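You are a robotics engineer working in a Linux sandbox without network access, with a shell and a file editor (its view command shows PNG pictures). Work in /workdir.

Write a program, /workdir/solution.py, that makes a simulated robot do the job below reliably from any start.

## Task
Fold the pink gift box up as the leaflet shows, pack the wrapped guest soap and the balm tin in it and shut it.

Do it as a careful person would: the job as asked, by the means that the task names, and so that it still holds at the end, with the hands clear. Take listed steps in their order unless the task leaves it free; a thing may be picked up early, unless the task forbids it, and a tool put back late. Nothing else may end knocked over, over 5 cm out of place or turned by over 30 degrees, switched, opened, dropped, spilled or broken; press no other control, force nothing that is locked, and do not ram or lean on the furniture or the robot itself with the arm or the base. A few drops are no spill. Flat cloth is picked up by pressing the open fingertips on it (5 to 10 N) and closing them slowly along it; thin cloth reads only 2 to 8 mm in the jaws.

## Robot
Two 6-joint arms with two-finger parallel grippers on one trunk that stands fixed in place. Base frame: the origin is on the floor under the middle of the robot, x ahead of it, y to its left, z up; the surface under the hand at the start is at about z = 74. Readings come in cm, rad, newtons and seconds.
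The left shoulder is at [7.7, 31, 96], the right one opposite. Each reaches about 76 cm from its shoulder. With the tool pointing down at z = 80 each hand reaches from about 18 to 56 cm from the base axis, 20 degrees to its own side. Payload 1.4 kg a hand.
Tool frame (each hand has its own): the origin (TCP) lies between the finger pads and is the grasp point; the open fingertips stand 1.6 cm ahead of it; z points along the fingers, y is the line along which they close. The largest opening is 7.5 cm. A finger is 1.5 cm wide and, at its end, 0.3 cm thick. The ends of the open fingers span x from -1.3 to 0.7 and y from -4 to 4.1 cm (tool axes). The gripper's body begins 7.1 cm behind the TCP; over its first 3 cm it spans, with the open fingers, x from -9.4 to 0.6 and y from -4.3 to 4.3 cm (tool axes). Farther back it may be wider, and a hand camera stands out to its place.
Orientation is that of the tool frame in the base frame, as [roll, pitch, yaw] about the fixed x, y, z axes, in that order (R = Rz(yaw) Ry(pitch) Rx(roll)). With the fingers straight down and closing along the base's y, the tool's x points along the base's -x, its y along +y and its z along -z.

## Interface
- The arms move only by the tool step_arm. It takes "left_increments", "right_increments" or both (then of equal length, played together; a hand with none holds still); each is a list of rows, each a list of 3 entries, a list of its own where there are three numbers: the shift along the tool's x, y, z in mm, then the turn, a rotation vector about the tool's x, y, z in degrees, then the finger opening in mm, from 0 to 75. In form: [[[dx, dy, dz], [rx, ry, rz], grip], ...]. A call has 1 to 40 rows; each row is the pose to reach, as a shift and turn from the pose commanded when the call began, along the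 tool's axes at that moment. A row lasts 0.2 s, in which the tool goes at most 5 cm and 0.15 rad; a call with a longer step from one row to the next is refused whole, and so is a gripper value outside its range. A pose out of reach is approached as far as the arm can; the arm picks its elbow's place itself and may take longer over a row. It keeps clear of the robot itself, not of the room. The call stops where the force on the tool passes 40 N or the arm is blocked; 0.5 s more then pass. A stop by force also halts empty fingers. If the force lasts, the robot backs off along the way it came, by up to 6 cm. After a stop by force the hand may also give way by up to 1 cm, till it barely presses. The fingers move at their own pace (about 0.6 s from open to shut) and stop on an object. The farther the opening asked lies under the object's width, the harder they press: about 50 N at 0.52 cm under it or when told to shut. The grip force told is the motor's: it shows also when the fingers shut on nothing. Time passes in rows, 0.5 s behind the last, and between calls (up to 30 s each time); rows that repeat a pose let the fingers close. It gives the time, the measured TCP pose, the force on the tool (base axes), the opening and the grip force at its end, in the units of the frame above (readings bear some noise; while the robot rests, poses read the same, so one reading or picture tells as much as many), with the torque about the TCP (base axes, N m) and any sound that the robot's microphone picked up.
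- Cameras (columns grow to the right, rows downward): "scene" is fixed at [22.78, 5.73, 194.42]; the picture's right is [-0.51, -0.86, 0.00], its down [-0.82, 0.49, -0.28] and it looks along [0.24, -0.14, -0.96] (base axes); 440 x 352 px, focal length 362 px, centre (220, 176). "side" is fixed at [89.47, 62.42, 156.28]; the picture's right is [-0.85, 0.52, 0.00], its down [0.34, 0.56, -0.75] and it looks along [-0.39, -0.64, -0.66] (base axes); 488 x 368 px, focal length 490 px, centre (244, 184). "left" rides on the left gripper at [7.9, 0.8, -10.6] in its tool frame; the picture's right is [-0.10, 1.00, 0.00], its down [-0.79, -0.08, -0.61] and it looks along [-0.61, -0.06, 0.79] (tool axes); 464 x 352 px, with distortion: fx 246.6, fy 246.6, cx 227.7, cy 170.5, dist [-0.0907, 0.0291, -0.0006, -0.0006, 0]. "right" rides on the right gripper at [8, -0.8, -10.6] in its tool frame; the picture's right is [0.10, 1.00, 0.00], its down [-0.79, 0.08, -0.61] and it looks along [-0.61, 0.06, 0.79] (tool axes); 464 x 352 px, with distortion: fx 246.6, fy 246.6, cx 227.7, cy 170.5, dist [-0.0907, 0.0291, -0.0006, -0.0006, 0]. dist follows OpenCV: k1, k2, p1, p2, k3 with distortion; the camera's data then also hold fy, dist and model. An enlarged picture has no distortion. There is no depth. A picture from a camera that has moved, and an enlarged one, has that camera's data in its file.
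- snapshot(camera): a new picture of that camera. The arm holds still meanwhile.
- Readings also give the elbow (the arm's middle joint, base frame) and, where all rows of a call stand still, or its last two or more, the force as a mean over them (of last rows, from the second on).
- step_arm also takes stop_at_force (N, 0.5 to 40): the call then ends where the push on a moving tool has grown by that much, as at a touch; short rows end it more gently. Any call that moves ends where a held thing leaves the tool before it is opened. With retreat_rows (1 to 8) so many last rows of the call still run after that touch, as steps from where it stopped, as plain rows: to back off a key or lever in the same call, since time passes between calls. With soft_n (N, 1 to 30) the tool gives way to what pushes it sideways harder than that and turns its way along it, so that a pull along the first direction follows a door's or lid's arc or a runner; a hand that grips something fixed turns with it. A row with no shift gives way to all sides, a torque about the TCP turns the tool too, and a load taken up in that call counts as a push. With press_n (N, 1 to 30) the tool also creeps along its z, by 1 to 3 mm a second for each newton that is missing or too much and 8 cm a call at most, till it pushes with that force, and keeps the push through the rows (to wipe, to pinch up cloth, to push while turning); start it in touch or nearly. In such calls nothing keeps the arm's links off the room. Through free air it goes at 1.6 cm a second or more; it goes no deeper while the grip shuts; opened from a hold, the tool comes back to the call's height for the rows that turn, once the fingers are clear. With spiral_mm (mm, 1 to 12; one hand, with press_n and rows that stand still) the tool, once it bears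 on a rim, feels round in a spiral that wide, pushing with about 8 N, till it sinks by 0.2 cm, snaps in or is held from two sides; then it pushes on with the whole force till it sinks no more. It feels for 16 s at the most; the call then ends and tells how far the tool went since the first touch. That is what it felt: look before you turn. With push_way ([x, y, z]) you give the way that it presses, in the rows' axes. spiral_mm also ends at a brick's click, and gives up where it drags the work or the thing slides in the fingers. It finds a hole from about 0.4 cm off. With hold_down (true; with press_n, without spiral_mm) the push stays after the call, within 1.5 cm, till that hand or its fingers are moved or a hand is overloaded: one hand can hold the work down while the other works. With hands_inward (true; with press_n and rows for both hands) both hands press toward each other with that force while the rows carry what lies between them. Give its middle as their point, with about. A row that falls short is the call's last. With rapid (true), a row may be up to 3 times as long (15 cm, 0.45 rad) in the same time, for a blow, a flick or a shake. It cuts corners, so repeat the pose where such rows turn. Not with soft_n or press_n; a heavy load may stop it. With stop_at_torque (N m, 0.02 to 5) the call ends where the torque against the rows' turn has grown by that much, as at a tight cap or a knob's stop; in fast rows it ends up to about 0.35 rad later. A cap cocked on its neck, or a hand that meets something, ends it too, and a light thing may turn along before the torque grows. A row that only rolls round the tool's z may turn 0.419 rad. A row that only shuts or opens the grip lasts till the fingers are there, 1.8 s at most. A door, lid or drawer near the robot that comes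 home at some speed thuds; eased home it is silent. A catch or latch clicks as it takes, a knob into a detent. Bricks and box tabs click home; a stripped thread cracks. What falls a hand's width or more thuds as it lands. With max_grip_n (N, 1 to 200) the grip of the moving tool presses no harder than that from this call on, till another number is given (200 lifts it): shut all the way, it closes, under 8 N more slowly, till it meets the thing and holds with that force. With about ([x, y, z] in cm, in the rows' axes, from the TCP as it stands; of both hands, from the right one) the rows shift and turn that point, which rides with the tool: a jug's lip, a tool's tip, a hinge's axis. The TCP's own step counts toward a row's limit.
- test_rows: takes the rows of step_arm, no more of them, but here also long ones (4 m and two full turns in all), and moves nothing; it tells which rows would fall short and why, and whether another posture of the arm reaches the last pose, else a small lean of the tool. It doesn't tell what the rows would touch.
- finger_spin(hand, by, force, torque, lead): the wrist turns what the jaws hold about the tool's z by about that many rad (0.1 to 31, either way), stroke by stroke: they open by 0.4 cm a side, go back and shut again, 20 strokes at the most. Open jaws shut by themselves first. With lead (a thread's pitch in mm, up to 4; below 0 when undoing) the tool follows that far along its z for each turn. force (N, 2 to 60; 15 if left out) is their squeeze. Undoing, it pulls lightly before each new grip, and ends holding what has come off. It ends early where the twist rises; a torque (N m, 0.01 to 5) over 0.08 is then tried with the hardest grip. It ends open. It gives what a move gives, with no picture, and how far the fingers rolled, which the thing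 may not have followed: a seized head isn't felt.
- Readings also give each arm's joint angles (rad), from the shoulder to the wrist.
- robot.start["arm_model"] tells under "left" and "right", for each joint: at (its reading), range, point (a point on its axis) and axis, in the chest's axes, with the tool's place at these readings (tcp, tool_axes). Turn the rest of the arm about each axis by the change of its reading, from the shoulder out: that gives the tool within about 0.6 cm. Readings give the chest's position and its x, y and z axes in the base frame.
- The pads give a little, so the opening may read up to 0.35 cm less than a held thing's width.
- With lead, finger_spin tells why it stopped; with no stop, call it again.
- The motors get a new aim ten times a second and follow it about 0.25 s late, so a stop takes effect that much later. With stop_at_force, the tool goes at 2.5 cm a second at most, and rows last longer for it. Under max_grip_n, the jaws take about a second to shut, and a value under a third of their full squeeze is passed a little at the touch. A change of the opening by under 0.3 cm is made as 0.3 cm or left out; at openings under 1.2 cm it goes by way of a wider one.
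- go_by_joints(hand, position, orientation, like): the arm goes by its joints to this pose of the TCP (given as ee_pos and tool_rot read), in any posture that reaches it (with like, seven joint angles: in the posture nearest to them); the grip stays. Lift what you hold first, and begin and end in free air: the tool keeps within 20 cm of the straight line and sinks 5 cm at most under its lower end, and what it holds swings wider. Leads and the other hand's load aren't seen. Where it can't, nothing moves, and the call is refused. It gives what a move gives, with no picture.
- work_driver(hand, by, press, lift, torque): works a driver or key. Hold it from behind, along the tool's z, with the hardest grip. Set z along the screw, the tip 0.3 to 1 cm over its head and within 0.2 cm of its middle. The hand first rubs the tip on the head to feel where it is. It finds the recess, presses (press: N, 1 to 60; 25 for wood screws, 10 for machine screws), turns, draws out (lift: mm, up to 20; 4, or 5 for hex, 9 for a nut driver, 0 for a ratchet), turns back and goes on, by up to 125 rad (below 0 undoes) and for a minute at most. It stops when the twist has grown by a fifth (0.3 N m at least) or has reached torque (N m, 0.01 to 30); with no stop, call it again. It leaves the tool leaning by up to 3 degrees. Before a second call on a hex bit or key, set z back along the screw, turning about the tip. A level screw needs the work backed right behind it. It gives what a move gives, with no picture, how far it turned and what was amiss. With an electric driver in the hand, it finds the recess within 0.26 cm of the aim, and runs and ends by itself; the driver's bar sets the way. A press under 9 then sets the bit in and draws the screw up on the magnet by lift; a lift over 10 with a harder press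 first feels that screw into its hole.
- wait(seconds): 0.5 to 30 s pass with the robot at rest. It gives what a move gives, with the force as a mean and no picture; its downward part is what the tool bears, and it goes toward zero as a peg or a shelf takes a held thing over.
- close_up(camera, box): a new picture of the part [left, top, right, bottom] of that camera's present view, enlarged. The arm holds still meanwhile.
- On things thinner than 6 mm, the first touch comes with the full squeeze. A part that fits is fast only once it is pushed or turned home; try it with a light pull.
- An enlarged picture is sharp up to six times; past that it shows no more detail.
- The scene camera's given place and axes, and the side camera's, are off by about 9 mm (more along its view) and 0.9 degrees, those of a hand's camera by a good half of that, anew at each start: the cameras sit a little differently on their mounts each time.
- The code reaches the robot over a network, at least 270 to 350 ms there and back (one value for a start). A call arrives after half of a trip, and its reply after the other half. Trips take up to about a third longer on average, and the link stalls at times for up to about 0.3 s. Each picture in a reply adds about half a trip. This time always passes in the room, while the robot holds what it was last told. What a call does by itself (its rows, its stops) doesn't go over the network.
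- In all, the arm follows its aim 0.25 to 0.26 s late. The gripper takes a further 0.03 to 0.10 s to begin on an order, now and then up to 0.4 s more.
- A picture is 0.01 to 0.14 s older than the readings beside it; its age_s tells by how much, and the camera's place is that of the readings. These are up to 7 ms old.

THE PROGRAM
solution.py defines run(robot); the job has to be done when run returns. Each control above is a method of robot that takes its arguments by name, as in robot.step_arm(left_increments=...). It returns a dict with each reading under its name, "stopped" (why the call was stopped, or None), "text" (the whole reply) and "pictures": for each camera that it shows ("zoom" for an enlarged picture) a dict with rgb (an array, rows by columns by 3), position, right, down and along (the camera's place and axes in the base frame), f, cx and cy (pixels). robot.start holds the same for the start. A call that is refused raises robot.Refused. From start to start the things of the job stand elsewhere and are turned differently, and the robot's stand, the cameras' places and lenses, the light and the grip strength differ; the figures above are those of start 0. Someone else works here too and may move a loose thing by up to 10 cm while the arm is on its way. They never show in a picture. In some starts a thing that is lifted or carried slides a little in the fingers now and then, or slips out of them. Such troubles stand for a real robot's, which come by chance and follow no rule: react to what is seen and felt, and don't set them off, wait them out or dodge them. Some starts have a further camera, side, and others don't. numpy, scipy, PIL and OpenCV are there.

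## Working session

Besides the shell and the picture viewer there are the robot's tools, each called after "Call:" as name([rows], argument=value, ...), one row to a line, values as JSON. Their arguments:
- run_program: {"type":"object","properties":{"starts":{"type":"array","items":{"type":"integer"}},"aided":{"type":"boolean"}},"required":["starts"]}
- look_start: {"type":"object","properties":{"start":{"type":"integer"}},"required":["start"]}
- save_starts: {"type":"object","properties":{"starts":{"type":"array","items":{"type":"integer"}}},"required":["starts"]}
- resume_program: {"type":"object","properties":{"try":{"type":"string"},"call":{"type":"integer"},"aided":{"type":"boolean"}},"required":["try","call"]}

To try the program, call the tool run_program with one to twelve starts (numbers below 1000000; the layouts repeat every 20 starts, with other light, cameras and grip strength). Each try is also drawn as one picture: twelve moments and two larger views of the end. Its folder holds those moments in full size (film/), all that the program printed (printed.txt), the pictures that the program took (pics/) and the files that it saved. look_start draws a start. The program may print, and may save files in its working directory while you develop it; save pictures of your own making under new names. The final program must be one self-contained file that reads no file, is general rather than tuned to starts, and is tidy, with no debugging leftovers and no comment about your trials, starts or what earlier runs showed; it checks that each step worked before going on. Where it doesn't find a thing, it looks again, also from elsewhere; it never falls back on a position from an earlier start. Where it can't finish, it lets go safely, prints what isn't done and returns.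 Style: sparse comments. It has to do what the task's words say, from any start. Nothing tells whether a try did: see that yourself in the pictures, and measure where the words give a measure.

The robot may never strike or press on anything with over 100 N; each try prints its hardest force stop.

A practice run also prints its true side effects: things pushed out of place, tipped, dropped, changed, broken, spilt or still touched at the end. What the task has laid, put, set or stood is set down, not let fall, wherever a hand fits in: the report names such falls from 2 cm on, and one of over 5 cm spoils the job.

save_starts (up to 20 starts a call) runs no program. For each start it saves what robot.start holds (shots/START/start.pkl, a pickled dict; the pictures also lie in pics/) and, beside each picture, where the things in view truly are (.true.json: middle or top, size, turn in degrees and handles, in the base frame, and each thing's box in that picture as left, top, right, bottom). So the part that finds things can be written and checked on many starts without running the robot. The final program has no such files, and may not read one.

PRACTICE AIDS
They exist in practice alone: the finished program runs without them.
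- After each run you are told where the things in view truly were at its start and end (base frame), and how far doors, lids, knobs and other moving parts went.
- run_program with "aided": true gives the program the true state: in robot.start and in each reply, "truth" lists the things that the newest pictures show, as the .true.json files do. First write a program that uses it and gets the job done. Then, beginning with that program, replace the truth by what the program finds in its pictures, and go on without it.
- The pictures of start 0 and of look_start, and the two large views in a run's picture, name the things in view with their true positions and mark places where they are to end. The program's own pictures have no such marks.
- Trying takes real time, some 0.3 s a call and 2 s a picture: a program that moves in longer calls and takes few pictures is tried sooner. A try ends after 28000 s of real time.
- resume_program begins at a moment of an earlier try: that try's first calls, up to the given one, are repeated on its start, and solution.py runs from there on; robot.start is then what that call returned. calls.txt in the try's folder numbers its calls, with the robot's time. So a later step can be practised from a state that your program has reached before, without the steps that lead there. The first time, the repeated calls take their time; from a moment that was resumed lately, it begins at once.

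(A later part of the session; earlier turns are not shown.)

View /workdir/v/a.png

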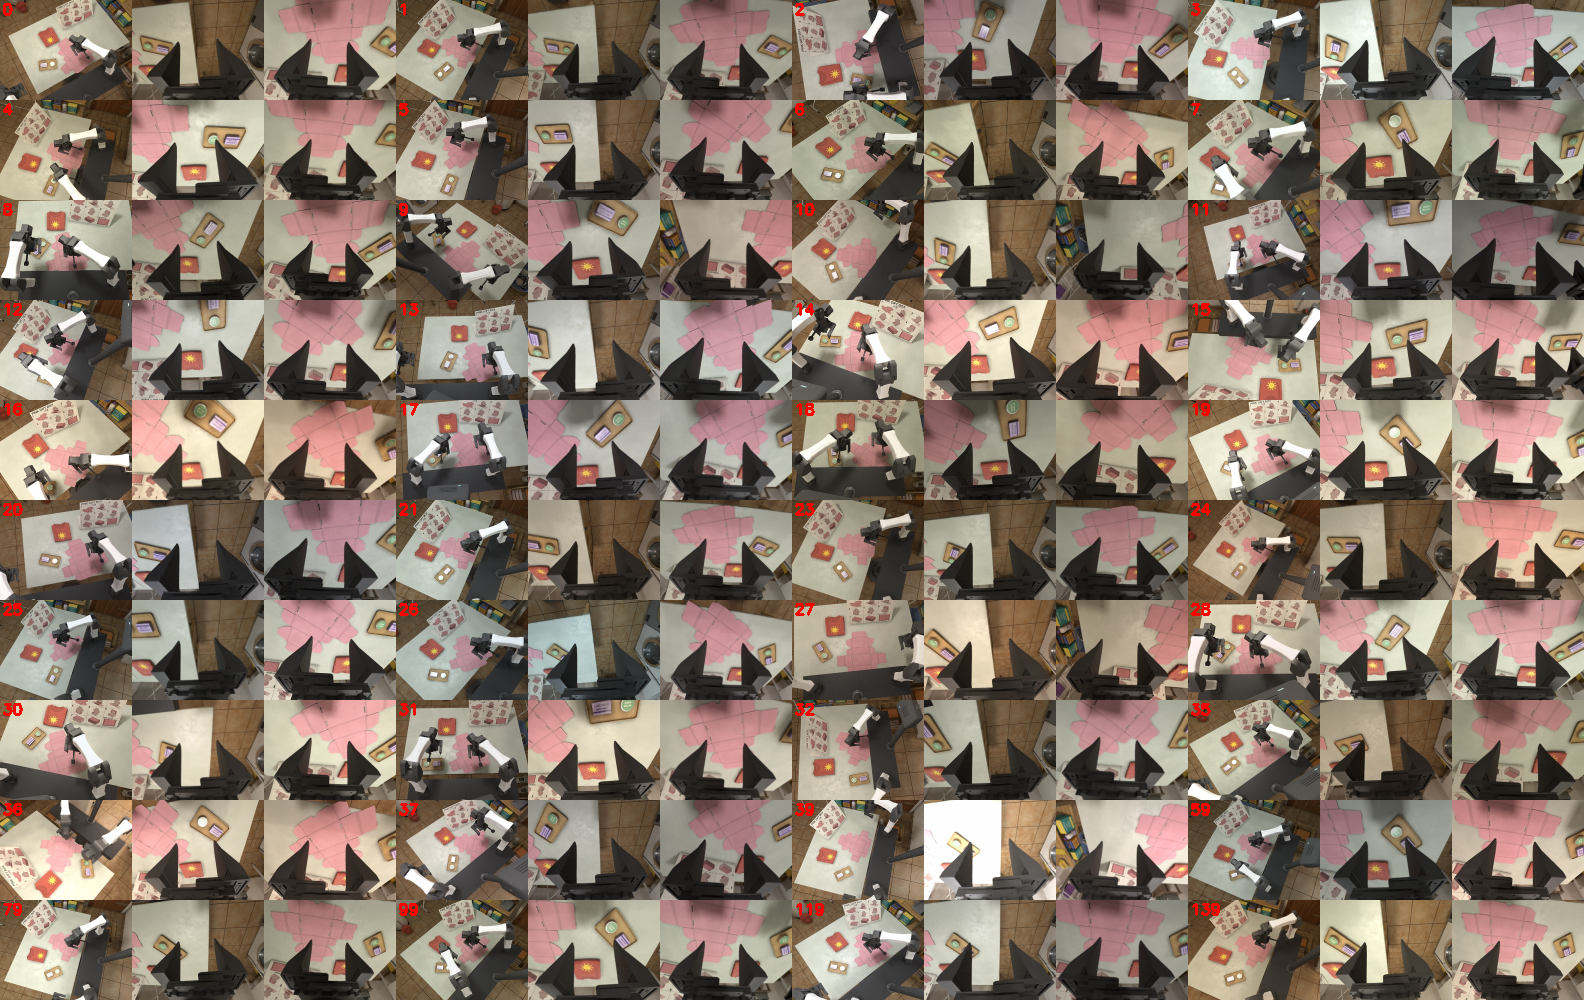

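```bash
cd /workdir; ls; wc -l src/*.py
```

```text
__pycache__
box0.py
cal.pkl
ck
dbg.py
dev.py
ed.py
env.py
ex
geo.py
kin0.py
lastp.py
layouts.pkl
lg.py
lib0.py
lint.py
mk.sh
ml.sh
mock.py
mont.py
pics
rect.py
res41.pkl
runs
shots
solution.py
src
src_082
src_086
src_087
src_088
src_091
src_092
src_old_ctx7
start0
t1.py
t10.py
t11.py
t12.py
t13.py
t14.py
t15.py
t16.py
t17.py
t18.py
t19.py
t2.py
t20.py
t21.py
t22.py
t23.py
t24.py
t25.py
t26.py
t27.py
t28.py
t3.py
t30.py
t31.py
t32.py
t33.py
t34.py
t35.py
t36.py
t37.py
t38.py
t4.py
t40.py
t41.py
t42.py
t43.py
t44.py
t45.py
t46.py
t47.py
t48.py
t49.py
t5.py
t50.py
t51.py
t52.py
t53.py
t54.py
t55.py
t56.py
t57.py
t58.py
t59.py
t6.py
t60.py
t61.py
t62.py
t63.py
t64.py
t65.py
t66.py
t67.py
t7.py
t8.py
t9.py
tq.sh
tr.py
v
vis0.py
    90 src/10_geom.py
   118 src/20_box.py
   275 src/30_vision.py
   204 src/35_track.py
   196 src/40_arm.py
   247 src/50_rig.py
   204 src/55_plan.py
   393 src/60_moves.py
   365 src/70_job.py
   374 src/80_steps.py
    23 src/90_run.py
  2489 total
```

```bash
cd /workdir; ./lg.py '092:34' - 200 | head -150
```

```text
== 092_start34
cal x=32.1 y=-4.2 yaw=26.6 gauge [-0.55 -0.15 0 0 0 0.01] n 49 raise_wall back drag [39 -15 -100]  => x=32.7 y=-17.4 yaw=-8.1 [n63]
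drag [39 -15 -100]  => x=33.4 y=-18.4 yaw=-52.9 [n78]
drag [39 -15 -100]  => x=36.0 y=-15.4 yaw=-89.8 [n93]
r1.0/2.2 ~99>44 lag0.7  => back=44 lid=3 [n132]
crease_wall back r1.2/0.6 ~137>137 lag0.6 142 lag0.5 ~147/3>147/-8 lag0.5 ~153>90 lag1.1  => back=90 lid=-8 tuck=-1 beL=-24 beR=-24 y=-14.1 [n176]
raise_wall front drag [41 -16 -62]  => back=81 x=40.1 y=-15.4 yaw=-63.1 [n190]
r0.4/0.9 ~91>45 lag1.6 err232 UNCLEAR0.07  => front=45 [n238]
crease_wall front r1.0/0.9 ~136>136 lag1.0 141 lag0.8 ~144>84 lag0.9 err273 UNCLEAR0.08 err280 UNCLEAR0.08 err286 UNCLEAR0.08  => front=84 feL=-4 feR=-4 x=41.3 y=-18.2 [n286]
fold_ear front earL carry [38 -21 0]  => back=78 x=38.7 y=-21.0 yaw=-0.5 [n302]
r1.1/1.4 ~169>88 lag1.2  => feL=88 [n331]
fold_ear back earL r0.7/0.1 ~172>92 lag1.3  => front=83 back=76 beL=91 [n361]
fold_ear front earR r1.1/1.3 ~162>87 lag0.8  => front=85 feR=84 [n390]
fold_ear back earR carry [36 -15 0]  => x=36.2 y=-15.9 [n408]
r0.6/0.4 ~169>96 lag0.4  => front=82 back=67 beR=88 [n438]
raise_side outerL r1.3/1.4 ~92>45 lag0.8  => oL=45 [n479]
roll_side innerL r0.7/0.5 ~45/1/1>45/1/1 lag0.7 ~90/79/88>90/79/88 lag1.8 [515]>> heard: click, click  => front=89 back=91 oL=90 tL=81 iL=99 [n526]
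lock_side topL  => tL=90 iL=90 [n546]
raise_side outerR r0.6/0.8 ~90>45 lag0.9  => oR=45 tR=6 [n586]
roll_side innerR r0.9/0.8 ~90/83/84>90/83/84 lag0.9 [606]>> heard: click, click  => feR=90 oR=90 tR=81 iR=99 [n616]
lock_side topR  => tR=90 iR=89 [n634]
pack tin spot [0.1 -0.1] spot [0 -0.1]  => [n663]
spot [-0.3 0.2]  => [n673]
pack soap spot [-0.1 0.1] spot [0 0.1]  => x=35.8 yaw=1.6 [n702]
spot [-0.1 0] spot [-0.3 0.1]  => [n715]
fold_wing wingL r0.9/1.9 0 lag0.3 ~104>52 lag0.9  => lid=-6 wL=52 [n742]
fold_wing wingL r1.2/1.4 ~166>92 lag0.6  => lid=-9 wL=87 [n769]
fold_wing wingR carry [40 -14 -12]  => x=39.5 y=-14.3 yaw=-11.5 [n787]
r0.7/1.6 MOVED [-0.4 -0.2 0.1] err [-0.4 -0.1 -0.1] 0 lag0.1 ~102>51 lag0.6  => wR=51 [n814]
fold_wing wingR r1.3/1.4 ~166>92 lag0.3  => wR=86 [n842]
lower_lid lid r1.0/0.7 ~85/4>47/2 lag0.4  => back=91 lid=47 tuck=2 wL=88 wR=88 [n869]
crease_tuck tuck r0.9/1.3 ~78/79>48/52 lag0.7  => back=89 tuck=52 [n900]
tuck_in tuck r0.9/1.9 ~63/116>74/101 lag1.3 90/89 92/88 92/88 92/88 92/88 lag2.3  => back=91 lid=92 tuck=88 [n931]
press_lid lid ~92/88>92/88 lag0.8  => [n947]
 => 
```

View /workdir/runs/092_start34/film.png

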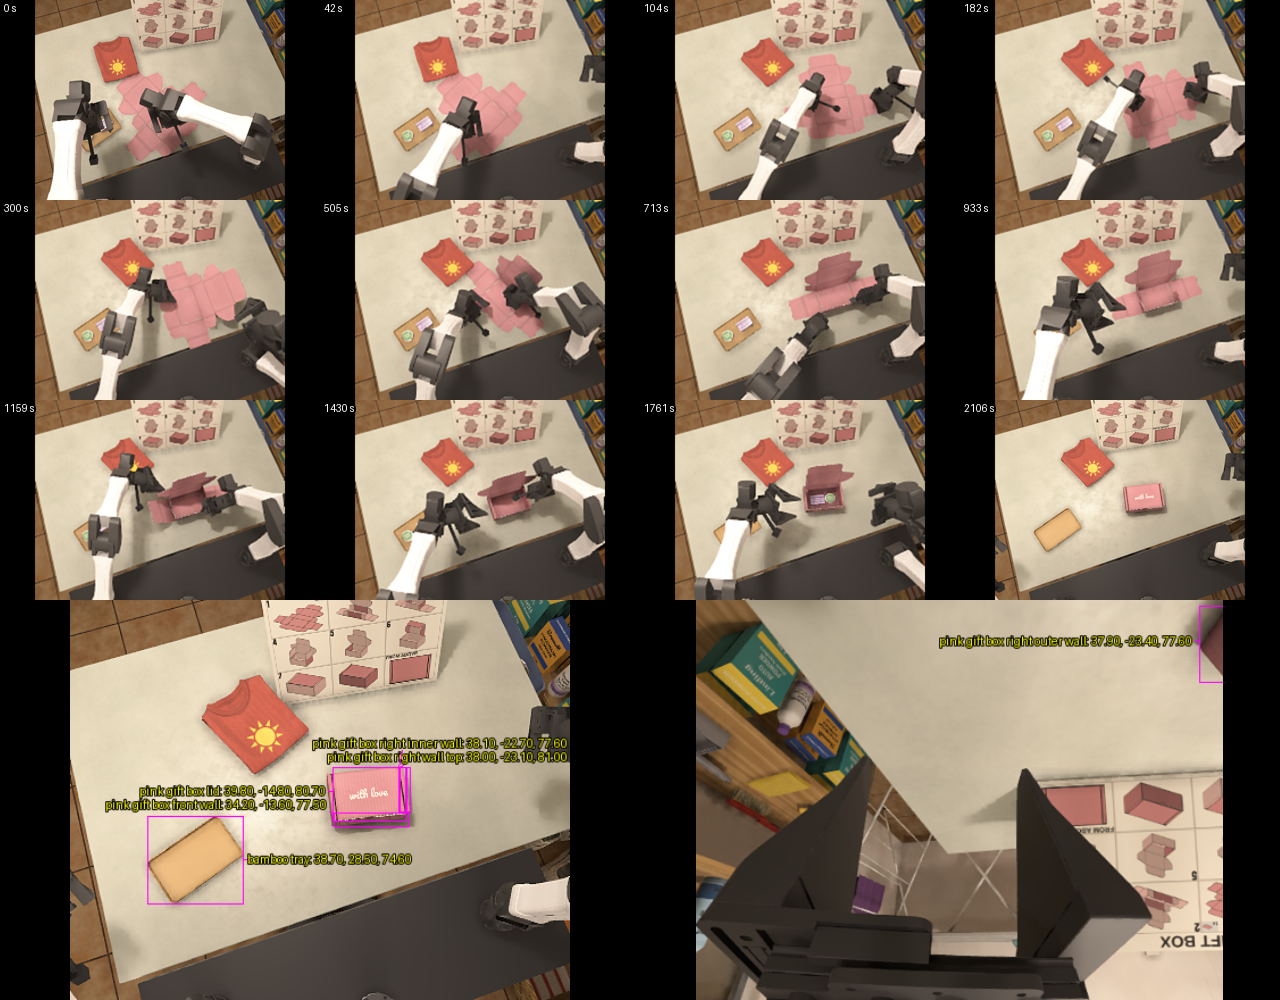

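```bash
cd /workdir; cat src/70_job.py
```

```text
# ---------------------------------------------------------------- handling the box


def paced(poses, grips, paces):
    """Steps along a row of poses, at a pace for each leg."""
    time = np.cumsum([0] + [row_count(A, B, pace, 7) + 1e-6 for A, B, pace in zip(poses, poses[1:], paces)])
    marks = np.interp(np.linspace(0, time[-1], int(time[-1]) + 2)[1:], time, np.arange(len(time))) - 1e-9
    return [Step(blend(poses[int(m)], poses[int(m) + 1], m % 1), grips[int(m) + 1]) for m in marks]


class Task:
    """A hand's ways, and where, how hard and during how many of them the other hand holds the box down."""

    def __init__(self, worker, ways, spots=None, held=None, force=17.0):
        self.worker, self.ways, self.spots, self.held, self.force = worker, ways, spots, held, force


class Bench:
    """Knows the state of the box, moves it about and works on it with both hands."""

    def __init__(self, rig, blank, table):
        self.rig, self.table, self.holds, self.failures = rig, table, {}, 0
        self.state = self.seen = {**dict.fromkeys(NAMES[1:], 0.0), **blank}
        self.left, self.right = rig.arms
        self.left.table = self.right.table = table

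    def hand(self, k):
        return self.left if k > 0 else self.right

    def expect(self, **changes):
        self.state = {**self.state, **changes}

    def at(self, place):
        return {**self.state, **dict(zip(PLACE, place))}

    def in_the_way(self, arm):
        other = self.rig.other(arm)
        return swept(other, [other.step])

    def go(self, arm, goal):
        """Takes a hand through the air to a step."""
        for margin in 0.5, 1.5, 2.5:
            grip, others = min(arm.step.grip, goal.grip), self.in_the_way(arm) + (0, 0, 0, margin)
            leave, across, arrive = route(arm, arm.step, goal, grip, self.state, others)
            grips = [arm.step.grip] * len(leave) + [grip] * (len(across) - 1) + [goal.grip] * 2
            rows = paced(leave + across + arrive[:1], grips, [1.2] * (len(leave) - 1) + [3.2] * (len(across) + 1))
            if self.rig.play({arm: rows + rows[-1:] * 2}, free=True) and self.settle(arm, arrive[1:], goal):
                return
        raise Trouble('the %s arm could not get where it was sent' % arm.name)

    def has_route(self, arm, goal, other_step):
        try:
            return bool(route(arm, arm.step, goal, 0, self.state, swept(self.rig.other(arm), [other_step]) + (0, 0, 0, 0.5)))
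        except Trouble:
            return False

    def settle(self, arm, poses, goal):
        for _ in range(3):
            if not poses and norm((arm.now() - goal.pose)[:3, 3]) < 0.3:
                break
            if not self.rig.move({arm: [Step(T, goal.grip) for T in poses or [goal.pose]]}, pace=1.2, free=True):
                return False
            poses = []
        return True

    def rest(self, *arms):
        for arm in arms:
            goal = self.rig.rest_pose(arm)
            if norm(goal.pose - arm.step.pose) > 1:
                self.go(arm, goal)

    def go_first(self, arm, goal):
        """Takes a hand to a step, where need be after the other hand has made way."""
        if robot_room(arm, goal.pose[None], goal.grip, self.in_the_way(arm))[2] < 0.6:
            self.rest(self.rig.other(arm))
        self.go(arm, goal)

    def overhead(self, margin):
        points = np.concatenate(panel_corners(self.state) + panel_corners(self.seen))
        centre = (points.min(0) + points.max(0)) / 2
        return self.rig.look_down(centre, margin + 1.8 * norm(points - centre, axis=1).max())

    def track(self, views, free):
        """The state that the views show, and the share of the card that it does not explain."""
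        tracker = Tracker(views, self.seen, self.state, free, self.table)
        state = tracker.run()
        return state, tracker.misfit(state)

    def loose(self):
        """The panels that may have moved since they were last seen."""
        return NAMES[1:]

    def observe(self):
        """Looks at the box from above and from both sides."""
        for margin, most in (25, 0.07), (70, 0.07), (40, 0.1), (70, 0.2):
            free = [name for name in self.loose() if abs(self.state[name] - self.seen[name]) > 8]
            glimpse, misfit = self.track([self.overhead(margin)], free)
            if misfit < most or margin > 25:
                place = {key: glimpse[key] for key in PLACE}
                self.state, self.seen = {**self.state, **place}, {**self.seen, **place}
            points = np.concatenate(panel_corners(self.state) + panel_corners(self.seen))
            watching = []
            for arm in 2 * sorted(self.rig.arms, key=lambda arm: -arm.step.pose[2, 3]):
                if arm not in watching:
                    try:
                        self.watch(arm, points, -60 * arm.side)
                        watching.append(arm)
                    except Trouble:
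                        self.back_off()
            state, misfit = self.track([self.overhead(10), *map(self.rig.look, watching)], self.loose())
            if misfit < most and (abs(place_of(state) - place_of(self.state)) < (6, 6, 25)).all():
                self.state = self.seen = state
                return
        raise Trouble('the box was not seen clearly')

    def watch(self, arm, points, heading, slope=42):
        self.go(arm, watch_step(arm, points, self.state, self.in_the_way(arm), self.rig.scene_pose[:3, 3], heading, slope))

    def has_moved(self, least=0.6):
        """Whether the box is seen from above to have left its place, which is then brought up to date."""
        state, _ = self.track([self.overhead(20)], ['lid'] if self.state['back'] > 50 else [])
        if (abs(place_of(state) - place_of(self.state)) < least * np.array([1, 1, 4])).all():
            return False
        self.state = self.seen = state
        return True

    def confirm(self):
        if self.has_moved():
            raise Trouble('the box has moved')

    def footing(self, places):
        """The room that the box leaves at each place to other things, to the robot and to the table's edge."""
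        points = place_points(panel_frames(self.at((0, 0, 0))), RIM_PANEL, np.c_[RIM_UV, 0 * RIM_PANEL])[::5] - TABLE * UP
        axes = np.array([box_axes(self.at(place)) for place in places])
        points, floor = spread(axes, points), spread(axes, OUTLINES[0])
        return np.min([self.table.gap(points, 1.0).min(1) / 3, (points[..., 0].min(1) - 9) / 3,
                       block_gap(points, BEAM).min(1) / 2, (1 - self.table.outside(0, floor).max(1)) / 3], 0)

    def passage(self, ways):
        """The strain of these rows of places, also where the turn lags behind."""
        turn = ways[..., 2] - self.state['yaw']
        late = ways - np.clip(turn, -16, 16)[..., None] * UP
        room = self.footing(np.concatenate([ways, late], 1).reshape(-1, 3)).reshape(len(ways), -1)
        return strain(room.T - min(0, room[:, 0].max(), room[:, ways.shape[1] - 1].max()))

    def between(self, place):
        """States on a way to a place that bows away from other things."""
        now = place_of(self.state)
        t = np.linspace(0, 1, 5 + int(abs(place[2] - now[2]) / 15))[:, None]
        bows = cuboid((0, -3, 3, -6), (0, -3, 3, -6, -9), (0,))
        ways = now + t * (place - now) + np.sin(np.pi * t) * bows[:, None]
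        return [self.at(p) for p in ways[np.argmin(self.passage(ways) + 0.02 * np.sum(bows ** 2, 1))]]

    def drag(self, place):
        """Slides the blank toward a place with a fingertip of each hand."""
        now = place_of(self.state)
        legs = np.ceil(abs(place[2] - now[2]) / 52)
        if legs > 1:
            stops = cuboid(range(28, 46, 2), range(-30, -5, 3), (now[2] + (place[2] - now[2]) / legs,))
            ways = np.concatenate([np.linspace(now, stops, 7, axis=1), np.linspace(stops, place, 5, axis=1)[:, 1:]], 1)
            place = stops[np.argmin(self.passage(ways) + 0.02 * np.sum((stops[:, :2] - (38, -21)) ** 2, 1))]
        states = self.between(place + (0, 0, np.clip(place[2] - now[2], -9, 9)))
        spots = np.array([(0, 19), (0, -19), (0, 12), (0, -12), (0, 0), (-9, 11), (-9, -11), (-9, 0),
                          (9, 11), (9, -11), (9, 0), (18, 4), (18, -4), (26, 0)])
        spots = spots[spots[:, 0] <= (0 if self.state['back'] > 5 else 30)]
        spots = spots[spots[:, 0] >= (0 if self.state['front'] > 5 else -30)]
        tracks = np.array([apply(box_axes(state), np.c_[spots, np.zeros(len(spots))]) for state in states])
        overhang = np.maximum(0, 2 + self.table.outside(0, tracks).max(0))
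        awkward = [np.maximum(0, norm(tracks - arm.shoulder, axis=-1).max(0) - 60) + np.maximum(0, 27 - tracks[..., 0].min(0))
                   + 3 * overhang for arm in self.rig.arms]
        apart = tracks[:, :, None] - tracks[:, None]
        score = (2 * np.minimum(norm(apart[0], axis=-1), 26) + np.minimum(apart[..., 1].min(0), 16)
                 - 3 * (awkward[0][:, None] + awkward[1]))
        score += np.random.default_rng(self.failures).normal(0, 2 * self.failures, score.shape)
        best = (-np.inf, None)
        for rank, pair in enumerate(np.argsort(-score, axis=None)[:24]):
            paths, others, least = {}, None, np.inf
            for arm, i in zip(self.rig.arms, np.unravel_index(pair, score.shape)):
                paths[arm], room = choose(arm, drag_ways(states, spots[i]), others)
                others, least = swept(arm, paths[arm][::2]), min(least, room.min())
            if least > best[0]:
                least -= not self.has_route(self.right, paths[self.right][0], paths[self.left][0])
            best = max(best, (least, paths), key=lambda option: option[0])
            if best[0] > 0.75 - 0.02 * rank:
                break
        self.go_first(self.left, best[1][self.left][0])
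        self.go(self.right, best[1][self.right][0])
        self.confirm()
        self.state = self.at(place)
        self.must(best[1], pace=1.0)

    def carry(self, place):
        """Slides the box toward a place by its front wall, as far as one grip will do."""
        states = self.between(place)
        states[1:] = [{**state, 'front': 90} for state in states[1:]]
        poses = np.array([np.concatenate([wall_grips(state, v) for v in (-4, 0, 4)]) for state in states])
        options = []
        for arm in self.rig.arms:
            room = np.array([rooms(arm, p, 2.5, [state]) for p, state in zip(poses, states)])
            room = np.minimum.accumulate(np.minimum(room, rooms(arm, off_wall(states[0]) @ poses[0], 2.5, states[:1])))
            worth = np.arange(len(states))[:, None] / len(states) - 3 * strain(room.transpose(1, 0, 2))
            n, i = np.unravel_index(np.argmax(worth[1:]), worth[1:].shape)
            options.append((worth[n + 1, i], arm, poses[:n + 2, i]))
        _, arm, poses = max(options, key=lambda option: option[0])
        self.rest(self.rig.other(arm))
        self.go(arm, Step(off_wall(self.state) @ poses[0], 2.5))
        self.confirm()
        self.must({arm: [Step(poses[0], 2.5)]}, pace=1.0)
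        self.must({arm: [Step(poses[0], 0)]}, hold=4)
        self.state = states[len(poses) - 1]
        self.must({arm: [Step(T) for T in poses]}, pace=1.2, turn=4, hold=2)
        self.must({arm: [*[Step(poses[-1], 2.5)] * 4, Step(off_wall(self.state) @ poses[-1])]})

    def plan(self, task):
        """The worker's steps, the holder's step and the room that they leave."""
        steps, room = choose(task.worker, task.ways)
        if task.spots is None:
            return steps, None, room
        states = sorted((way.states[0] for way in task.ways[:task.held]), key=lambda state: sum(state.values()))
        states = list({tuple(round(state[name] / 25) for name in NAMES[1:]): state for state in states}.values())
        holder, pinch = self.rig.other(task.worker), np.ndim(task.spots) == 1
        way, options = (pinch_way if pinch else hold_way)(states, task.spots, task.force), []
        for turn in range(5):
            if turn == 3:
                (hold,), _ = choose(holder, [way])
            if turn:
                steps, room = choose(task.worker, task.ways, swept(holder, [hold]), task.held)
            others = swept(task.worker, steps[:task.held])
            (hold,), hold_room = choose(holder, [way if pinch or turn % 3 == 0 else varied(way, hold.pose)], others)
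            options.append((steps, hold, np.r_[room, hold_room]))
            if hold_room.min() > (0.8 if turn < 2 else 0.3):
                break
        return min(options, key=lambda option: strain(option[2].min(0)))

    def ease(self, tasks, place):
        """The least room that the tasks have with the box at a place."""
        return min((self.plan(task)[2] + (0, 0, 0.25, 0.5)).min() for task in tasks(self.at(place)))

    def station(self, tasks, usual, shunned):
        """A place near the usual one, and not near the shunned ones, at which the tasks have room; and that room."""
        def nearness(place):
            return np.exp(-np.sum(((places - place) / (3, 4, 14)) ** 2, 1))

        offsets = cuboid(range(-8, 9, 2), range(-12, 13, 3), range(-36, 37, 12))
        places = usual + offsets
        cost = 0.12 * np.sum((offsets / (4, 6, 14)) ** 2, 1) + strain(self.footing(places)[None]) + 9 * sum(map(nearness, shunned))
        keep = np.argsort(cost)[:220]
        places, cost = places[keep], cost[keep]
        moves = np.array([box_axes(self.at(place)) for place in places]) @ inv(box_axes(self.at(places[0])))
        for task in tasks(self.at(places[0])):
            steps = self.plan(task)[0][::3]
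            room = robot_room(task.worker, (moves[:, None] @ [step.pose for step in steps]).reshape(-1, 4, 4), 4.0, None)
            cost += 0.3 * strain(room.reshape(3, len(places), -1).min(2))
        best = (-np.inf, None)
        for attempt in range(20):
            place = places[np.argmin(cost)]
            room = min(self.ease(tasks, place), self.footing([place])[0])
            best = max(best, (room - 0.02 * norm((place - usual) / (4, 6, 14)), place), key=lambda option: option[0])
            if room > 0.6 or attempt > 5 and best[0] > 0.28:
                break
            cost += nearness(place) * (1 + 100 * (places == place).all(1))
        return best

    def bring(self, tasks, usual):
        """Moves the box till the tasks have room; where they keep failing, it is moved elsewhere."""
        goal, close, shunned = None, 0, [place_of(self.state)] * (self.failures in (3, 5))
        for moves in range(9):
            now = place_of(self.state)
            room = self.ease(tasks, now) if abs(now[2] - usual[2]) < 42 and (moves or not shunned) else -9
            if room > 0.5 and (abs(now - usual) < (9, 13, 12)).all():
                return
            if goal is not None:
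                close += sum((abs(now - goal) < near).all() for near in ((2.5, 2.5, 8), (0.8, 1, 3)))
            if goal is None or close > 1 and room < min(0.1, best - 0.3):
                shunned += [goal] * (goal is not None)
                (best, goal), close = self.station(tasks, np.array(usual, float), shunned), 0
            turn = abs(now[2] - goal[2])
            if room > best - 0.15 and turn < 20 or room > 0.5 and turn < 9 or close > 1:
                return
            (self.carry if self.state['front'] > 50 else self.drag)(goal)
            self.observe()
        raise Trouble('the box could not be moved into reach')

    def must(self, paths, **options):
        """Moves the hands; card that slips out from between the fingers is no reason to stop."""
        for _ in range(3):
            if self.rig.move(paths, **options):
                return
            if 'left the tool' not in self.rig.stopped or 'max_grip_n' in options:
                break
            paths = {arm: path[-1:] for arm, path in paths.items()}
        raise Trouble('a move was cut short')

    def begin(self, task):
        """Plans a task, brings both hands to it and holds the box down; returns the worker's steps."""
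        holder = self.rig.other(task.worker)
        steps, hold, _ = self.plan(task)
        if np.ndim(task.spots) == 2:
            path = [Step(shift(z=2.5) @ hold.pose, 0), Step(hold.pose), hold]
            self.leave = [Step(hold.pose), Step(shift(*1.5 * (UP - hold.pose[:3, 2])) @ hold.pose)]
        else:
            T = on_panel(self.state, 'front', 0, 0) @ inv(on_panel({**self.state, 'front': UPRIGHT}, 'front', 0, 0)) @ hold.pose
            hold.grip = 0
            path = [Step(off_wall(self.state) @ T, 2.5), Step(T), *[Step(T, 0)] * 4, Step(hold.pose), hold]
            self.leave = [Step(hold.pose), *[Step(hold.pose, 2)] * 3, Step(shift(z=3.6) @ hold.pose)]
        self.go_first(holder, path[0])
        self.confirm()
        self.holds = {holder: hold}
        self.must({holder: path[1:]}, pace=0.8)
        if np.ndim(task.spots) == 1:
            self.expect(front=UPRIGHT)
        before = box_axes(self.state)
        if self.has_moved(0.3):
            steps = [step.placed(box_axes(self.state) @ inv(before)) for step in steps]
            if norm((box_axes(self.state) - before) * (15, 15, 0, 1)) > 4:
                raise Trouble('the box has moved')
        self.go(task.worker, steps[0])
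        return steps[1:]

    def follow(self, worker, steps, pace=0.8, feel=False):
        """Plays the worker's steps, and takes them back if it is held up; with feel, its push grows where it lags."""
        scale, trail = 1.0, [Step(worker.now(), worker.step.grip)]
        for step in steps:
            step = Step(step.pose, step.grip, scale * step.force, scale * step.torque)
            level = step.force * (1, 1, 0)
            brace = -level * max(0, 1 - 4 / (norm(level) + 1e-6))
            paths = {holder: [hold.push(brace, hold.pose[:3, 3])] for holder, hold in self.holds.items()}
            try:
                self.must({worker: [step], **paths}, pace=pace, hold=0)
                lag = (step.pose - worker.now())[:3, 3]
                if norm(lag) > 4.5 or worker.width > step.grip + 1.5:
                    raise Trouble('the %s hand was held up' % worker.name)
            except Trouble:
                self.state = {**self.seen, **{key: self.state[key] for key in PLACE}}
                self.rig.move({worker: [Step(worker.now(), worker.width + 0.2)] + trail[::-1]}, pace=pace)
                raise
            trail.append(Step(worker.now(), max(step.grip, worker.width)))
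            if feel and norm(step.force) > 1:
                way = step.force / norm(step.force)
                lead = (worker.told(step.pose, step.force, step.torque) - worker.told(step.pose, 0 * UP, 0 * UP))[:3, 3]
                scale = np.clip(scale + 0.5 * (lag @ way) / max(lead @ way, 1.5), 0.6, 1.4)

    def let_go(self):
        for holder in self.holds:
            self.must({holder: self.leave})
        self.holds = {}

    def work(self, task, feel=False, **result):
        steps = self.begin(task)
        self.expect(**result)
        self.follow(task.worker, steps, feel=feel)
        self.let_go()

    def back_off(self):
        """Takes both hands clear after a motion was cut short."""
        for holder in self.holds:
            self.rig.move({holder: self.leave})
        self.holds = {}
        for arm in self.rig.arms:
            grip = min(arm.width + 1.2, 7.5) if arm.width > arm.step.grip + 0.15 else arm.step.grip
            self.rig.play({arm: [Step(arm.now(), grip)] * 4})
            path = way_out(arm, arm.now(), grip, self.state, self.in_the_way(arm))
            self.rig.move({arm: [Step(T) for T in path]}, pace=1.0, hold=2, free=True)
```

```bash
cd /workdir; ls runs/092_start34 | head -30; ls runs/092_start34/film; ls runs/092_start34/pics | head -40; sed -n 45,80p runs/092_start34/calls.txt | cut -c1-160; grep -i tee runs/092_start34/*.txt | head; cat shots/34/*scene*.true.json 2>/dev/null | head -c 1500; ls shots/34 shots/34/pics
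```

```text
calls.txt
ck_0049.key
ck_0049.pkl
ck_0063.key
ck_0063.pkl
ck_0078.key
ck_0078.pkl
ck_0093.key
ck_0093.pkl
ck_0132.key
ck_0132.pkl
ck_0176.key
ck_0176.pkl
ck_0190.key
ck_0190.pkl
ck_0238.key
ck_0238.pkl
ck_0286.key
ck_0286.pkl
ck_0302.key
ck_0302.pkl
ck_0331.key
ck_0331.pkl
ck_0361.key
ck_0361.pkl
ck_0390.key
ck_0390.pkl
ck_0408.key
ck_0408.pkl
ck_0438.key
00_0s.png
01_42s.png
02_104s.png
03_182s.png
04_300s.png
05_505s.png
06_713s.png
07_933s.png
08_1159s.png
09_1430s.png
10_1761s.png
11_2106s.png
000_left.json
000_left.png
000_right.json
000_right.png
000_scene.json
000_scene.png
000_side.json
000_side.png
001_scene.json
001_scene.png
003_scene.json
003_scene.png
004_zoom.json
004_zoom.png
007_right.json
007_right.png
008_zoom.json
008_zoom.png
009_zoom.json
009_zoom.png
010_zoom.json
010_zoom.png
012_zoom.json
012_zoom.png
015_right.json
015_right.png
016_zoom.json
016_zoom.png
018_right.json
018_right.png
021_right.json
021_right.png
023_right.json
023_right.png
026_right.json
026_right.png
028_right.json
028_right.png
031_zoom.json
031_zoom.png
45 66.0 s step_arm
46 66.3 s snapshot
47 70.3 s step_arm
48 70.7 s close_up
49 72.0 s snapshot
50 88.1 s step_arm
51 89.5 s step_arm
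52 93.0 s step_arm
53 94.5 s step_arm
54 94.8 s close_up
55 104.0 s step_arm
56 105.4 s step_arm
57 105.7 s close_up
58 109.6 s step_arm
59 110.9 s step_arm
60 114.6 s step_arm
61 114.9 s close_up
62 115.4 s snapshot
63 115.9 s snapshot
64 122.2 s step_arm
65 124.2 s step_arm
66 125.4 s step_arm
67 132.0 s step_arm
68 133.4 s step_arm
69 133.7 s close_up
70 142.7 s step_arm
71 143.0 s close_up
72 146.9 s step_arm
73 148.2 s step_arm
74 154.1 s step_arm
75 155.5 s step_arm
76 155.8 s close_up
77 156.2 s snapshot
78 156.7 s snapshot
79 166.2 s step_arm
80 168.2 s step_armls: cannot access 'shots/34': No such file or directory
ls: cannot access 'shots/34/pics': No such file or directory
```

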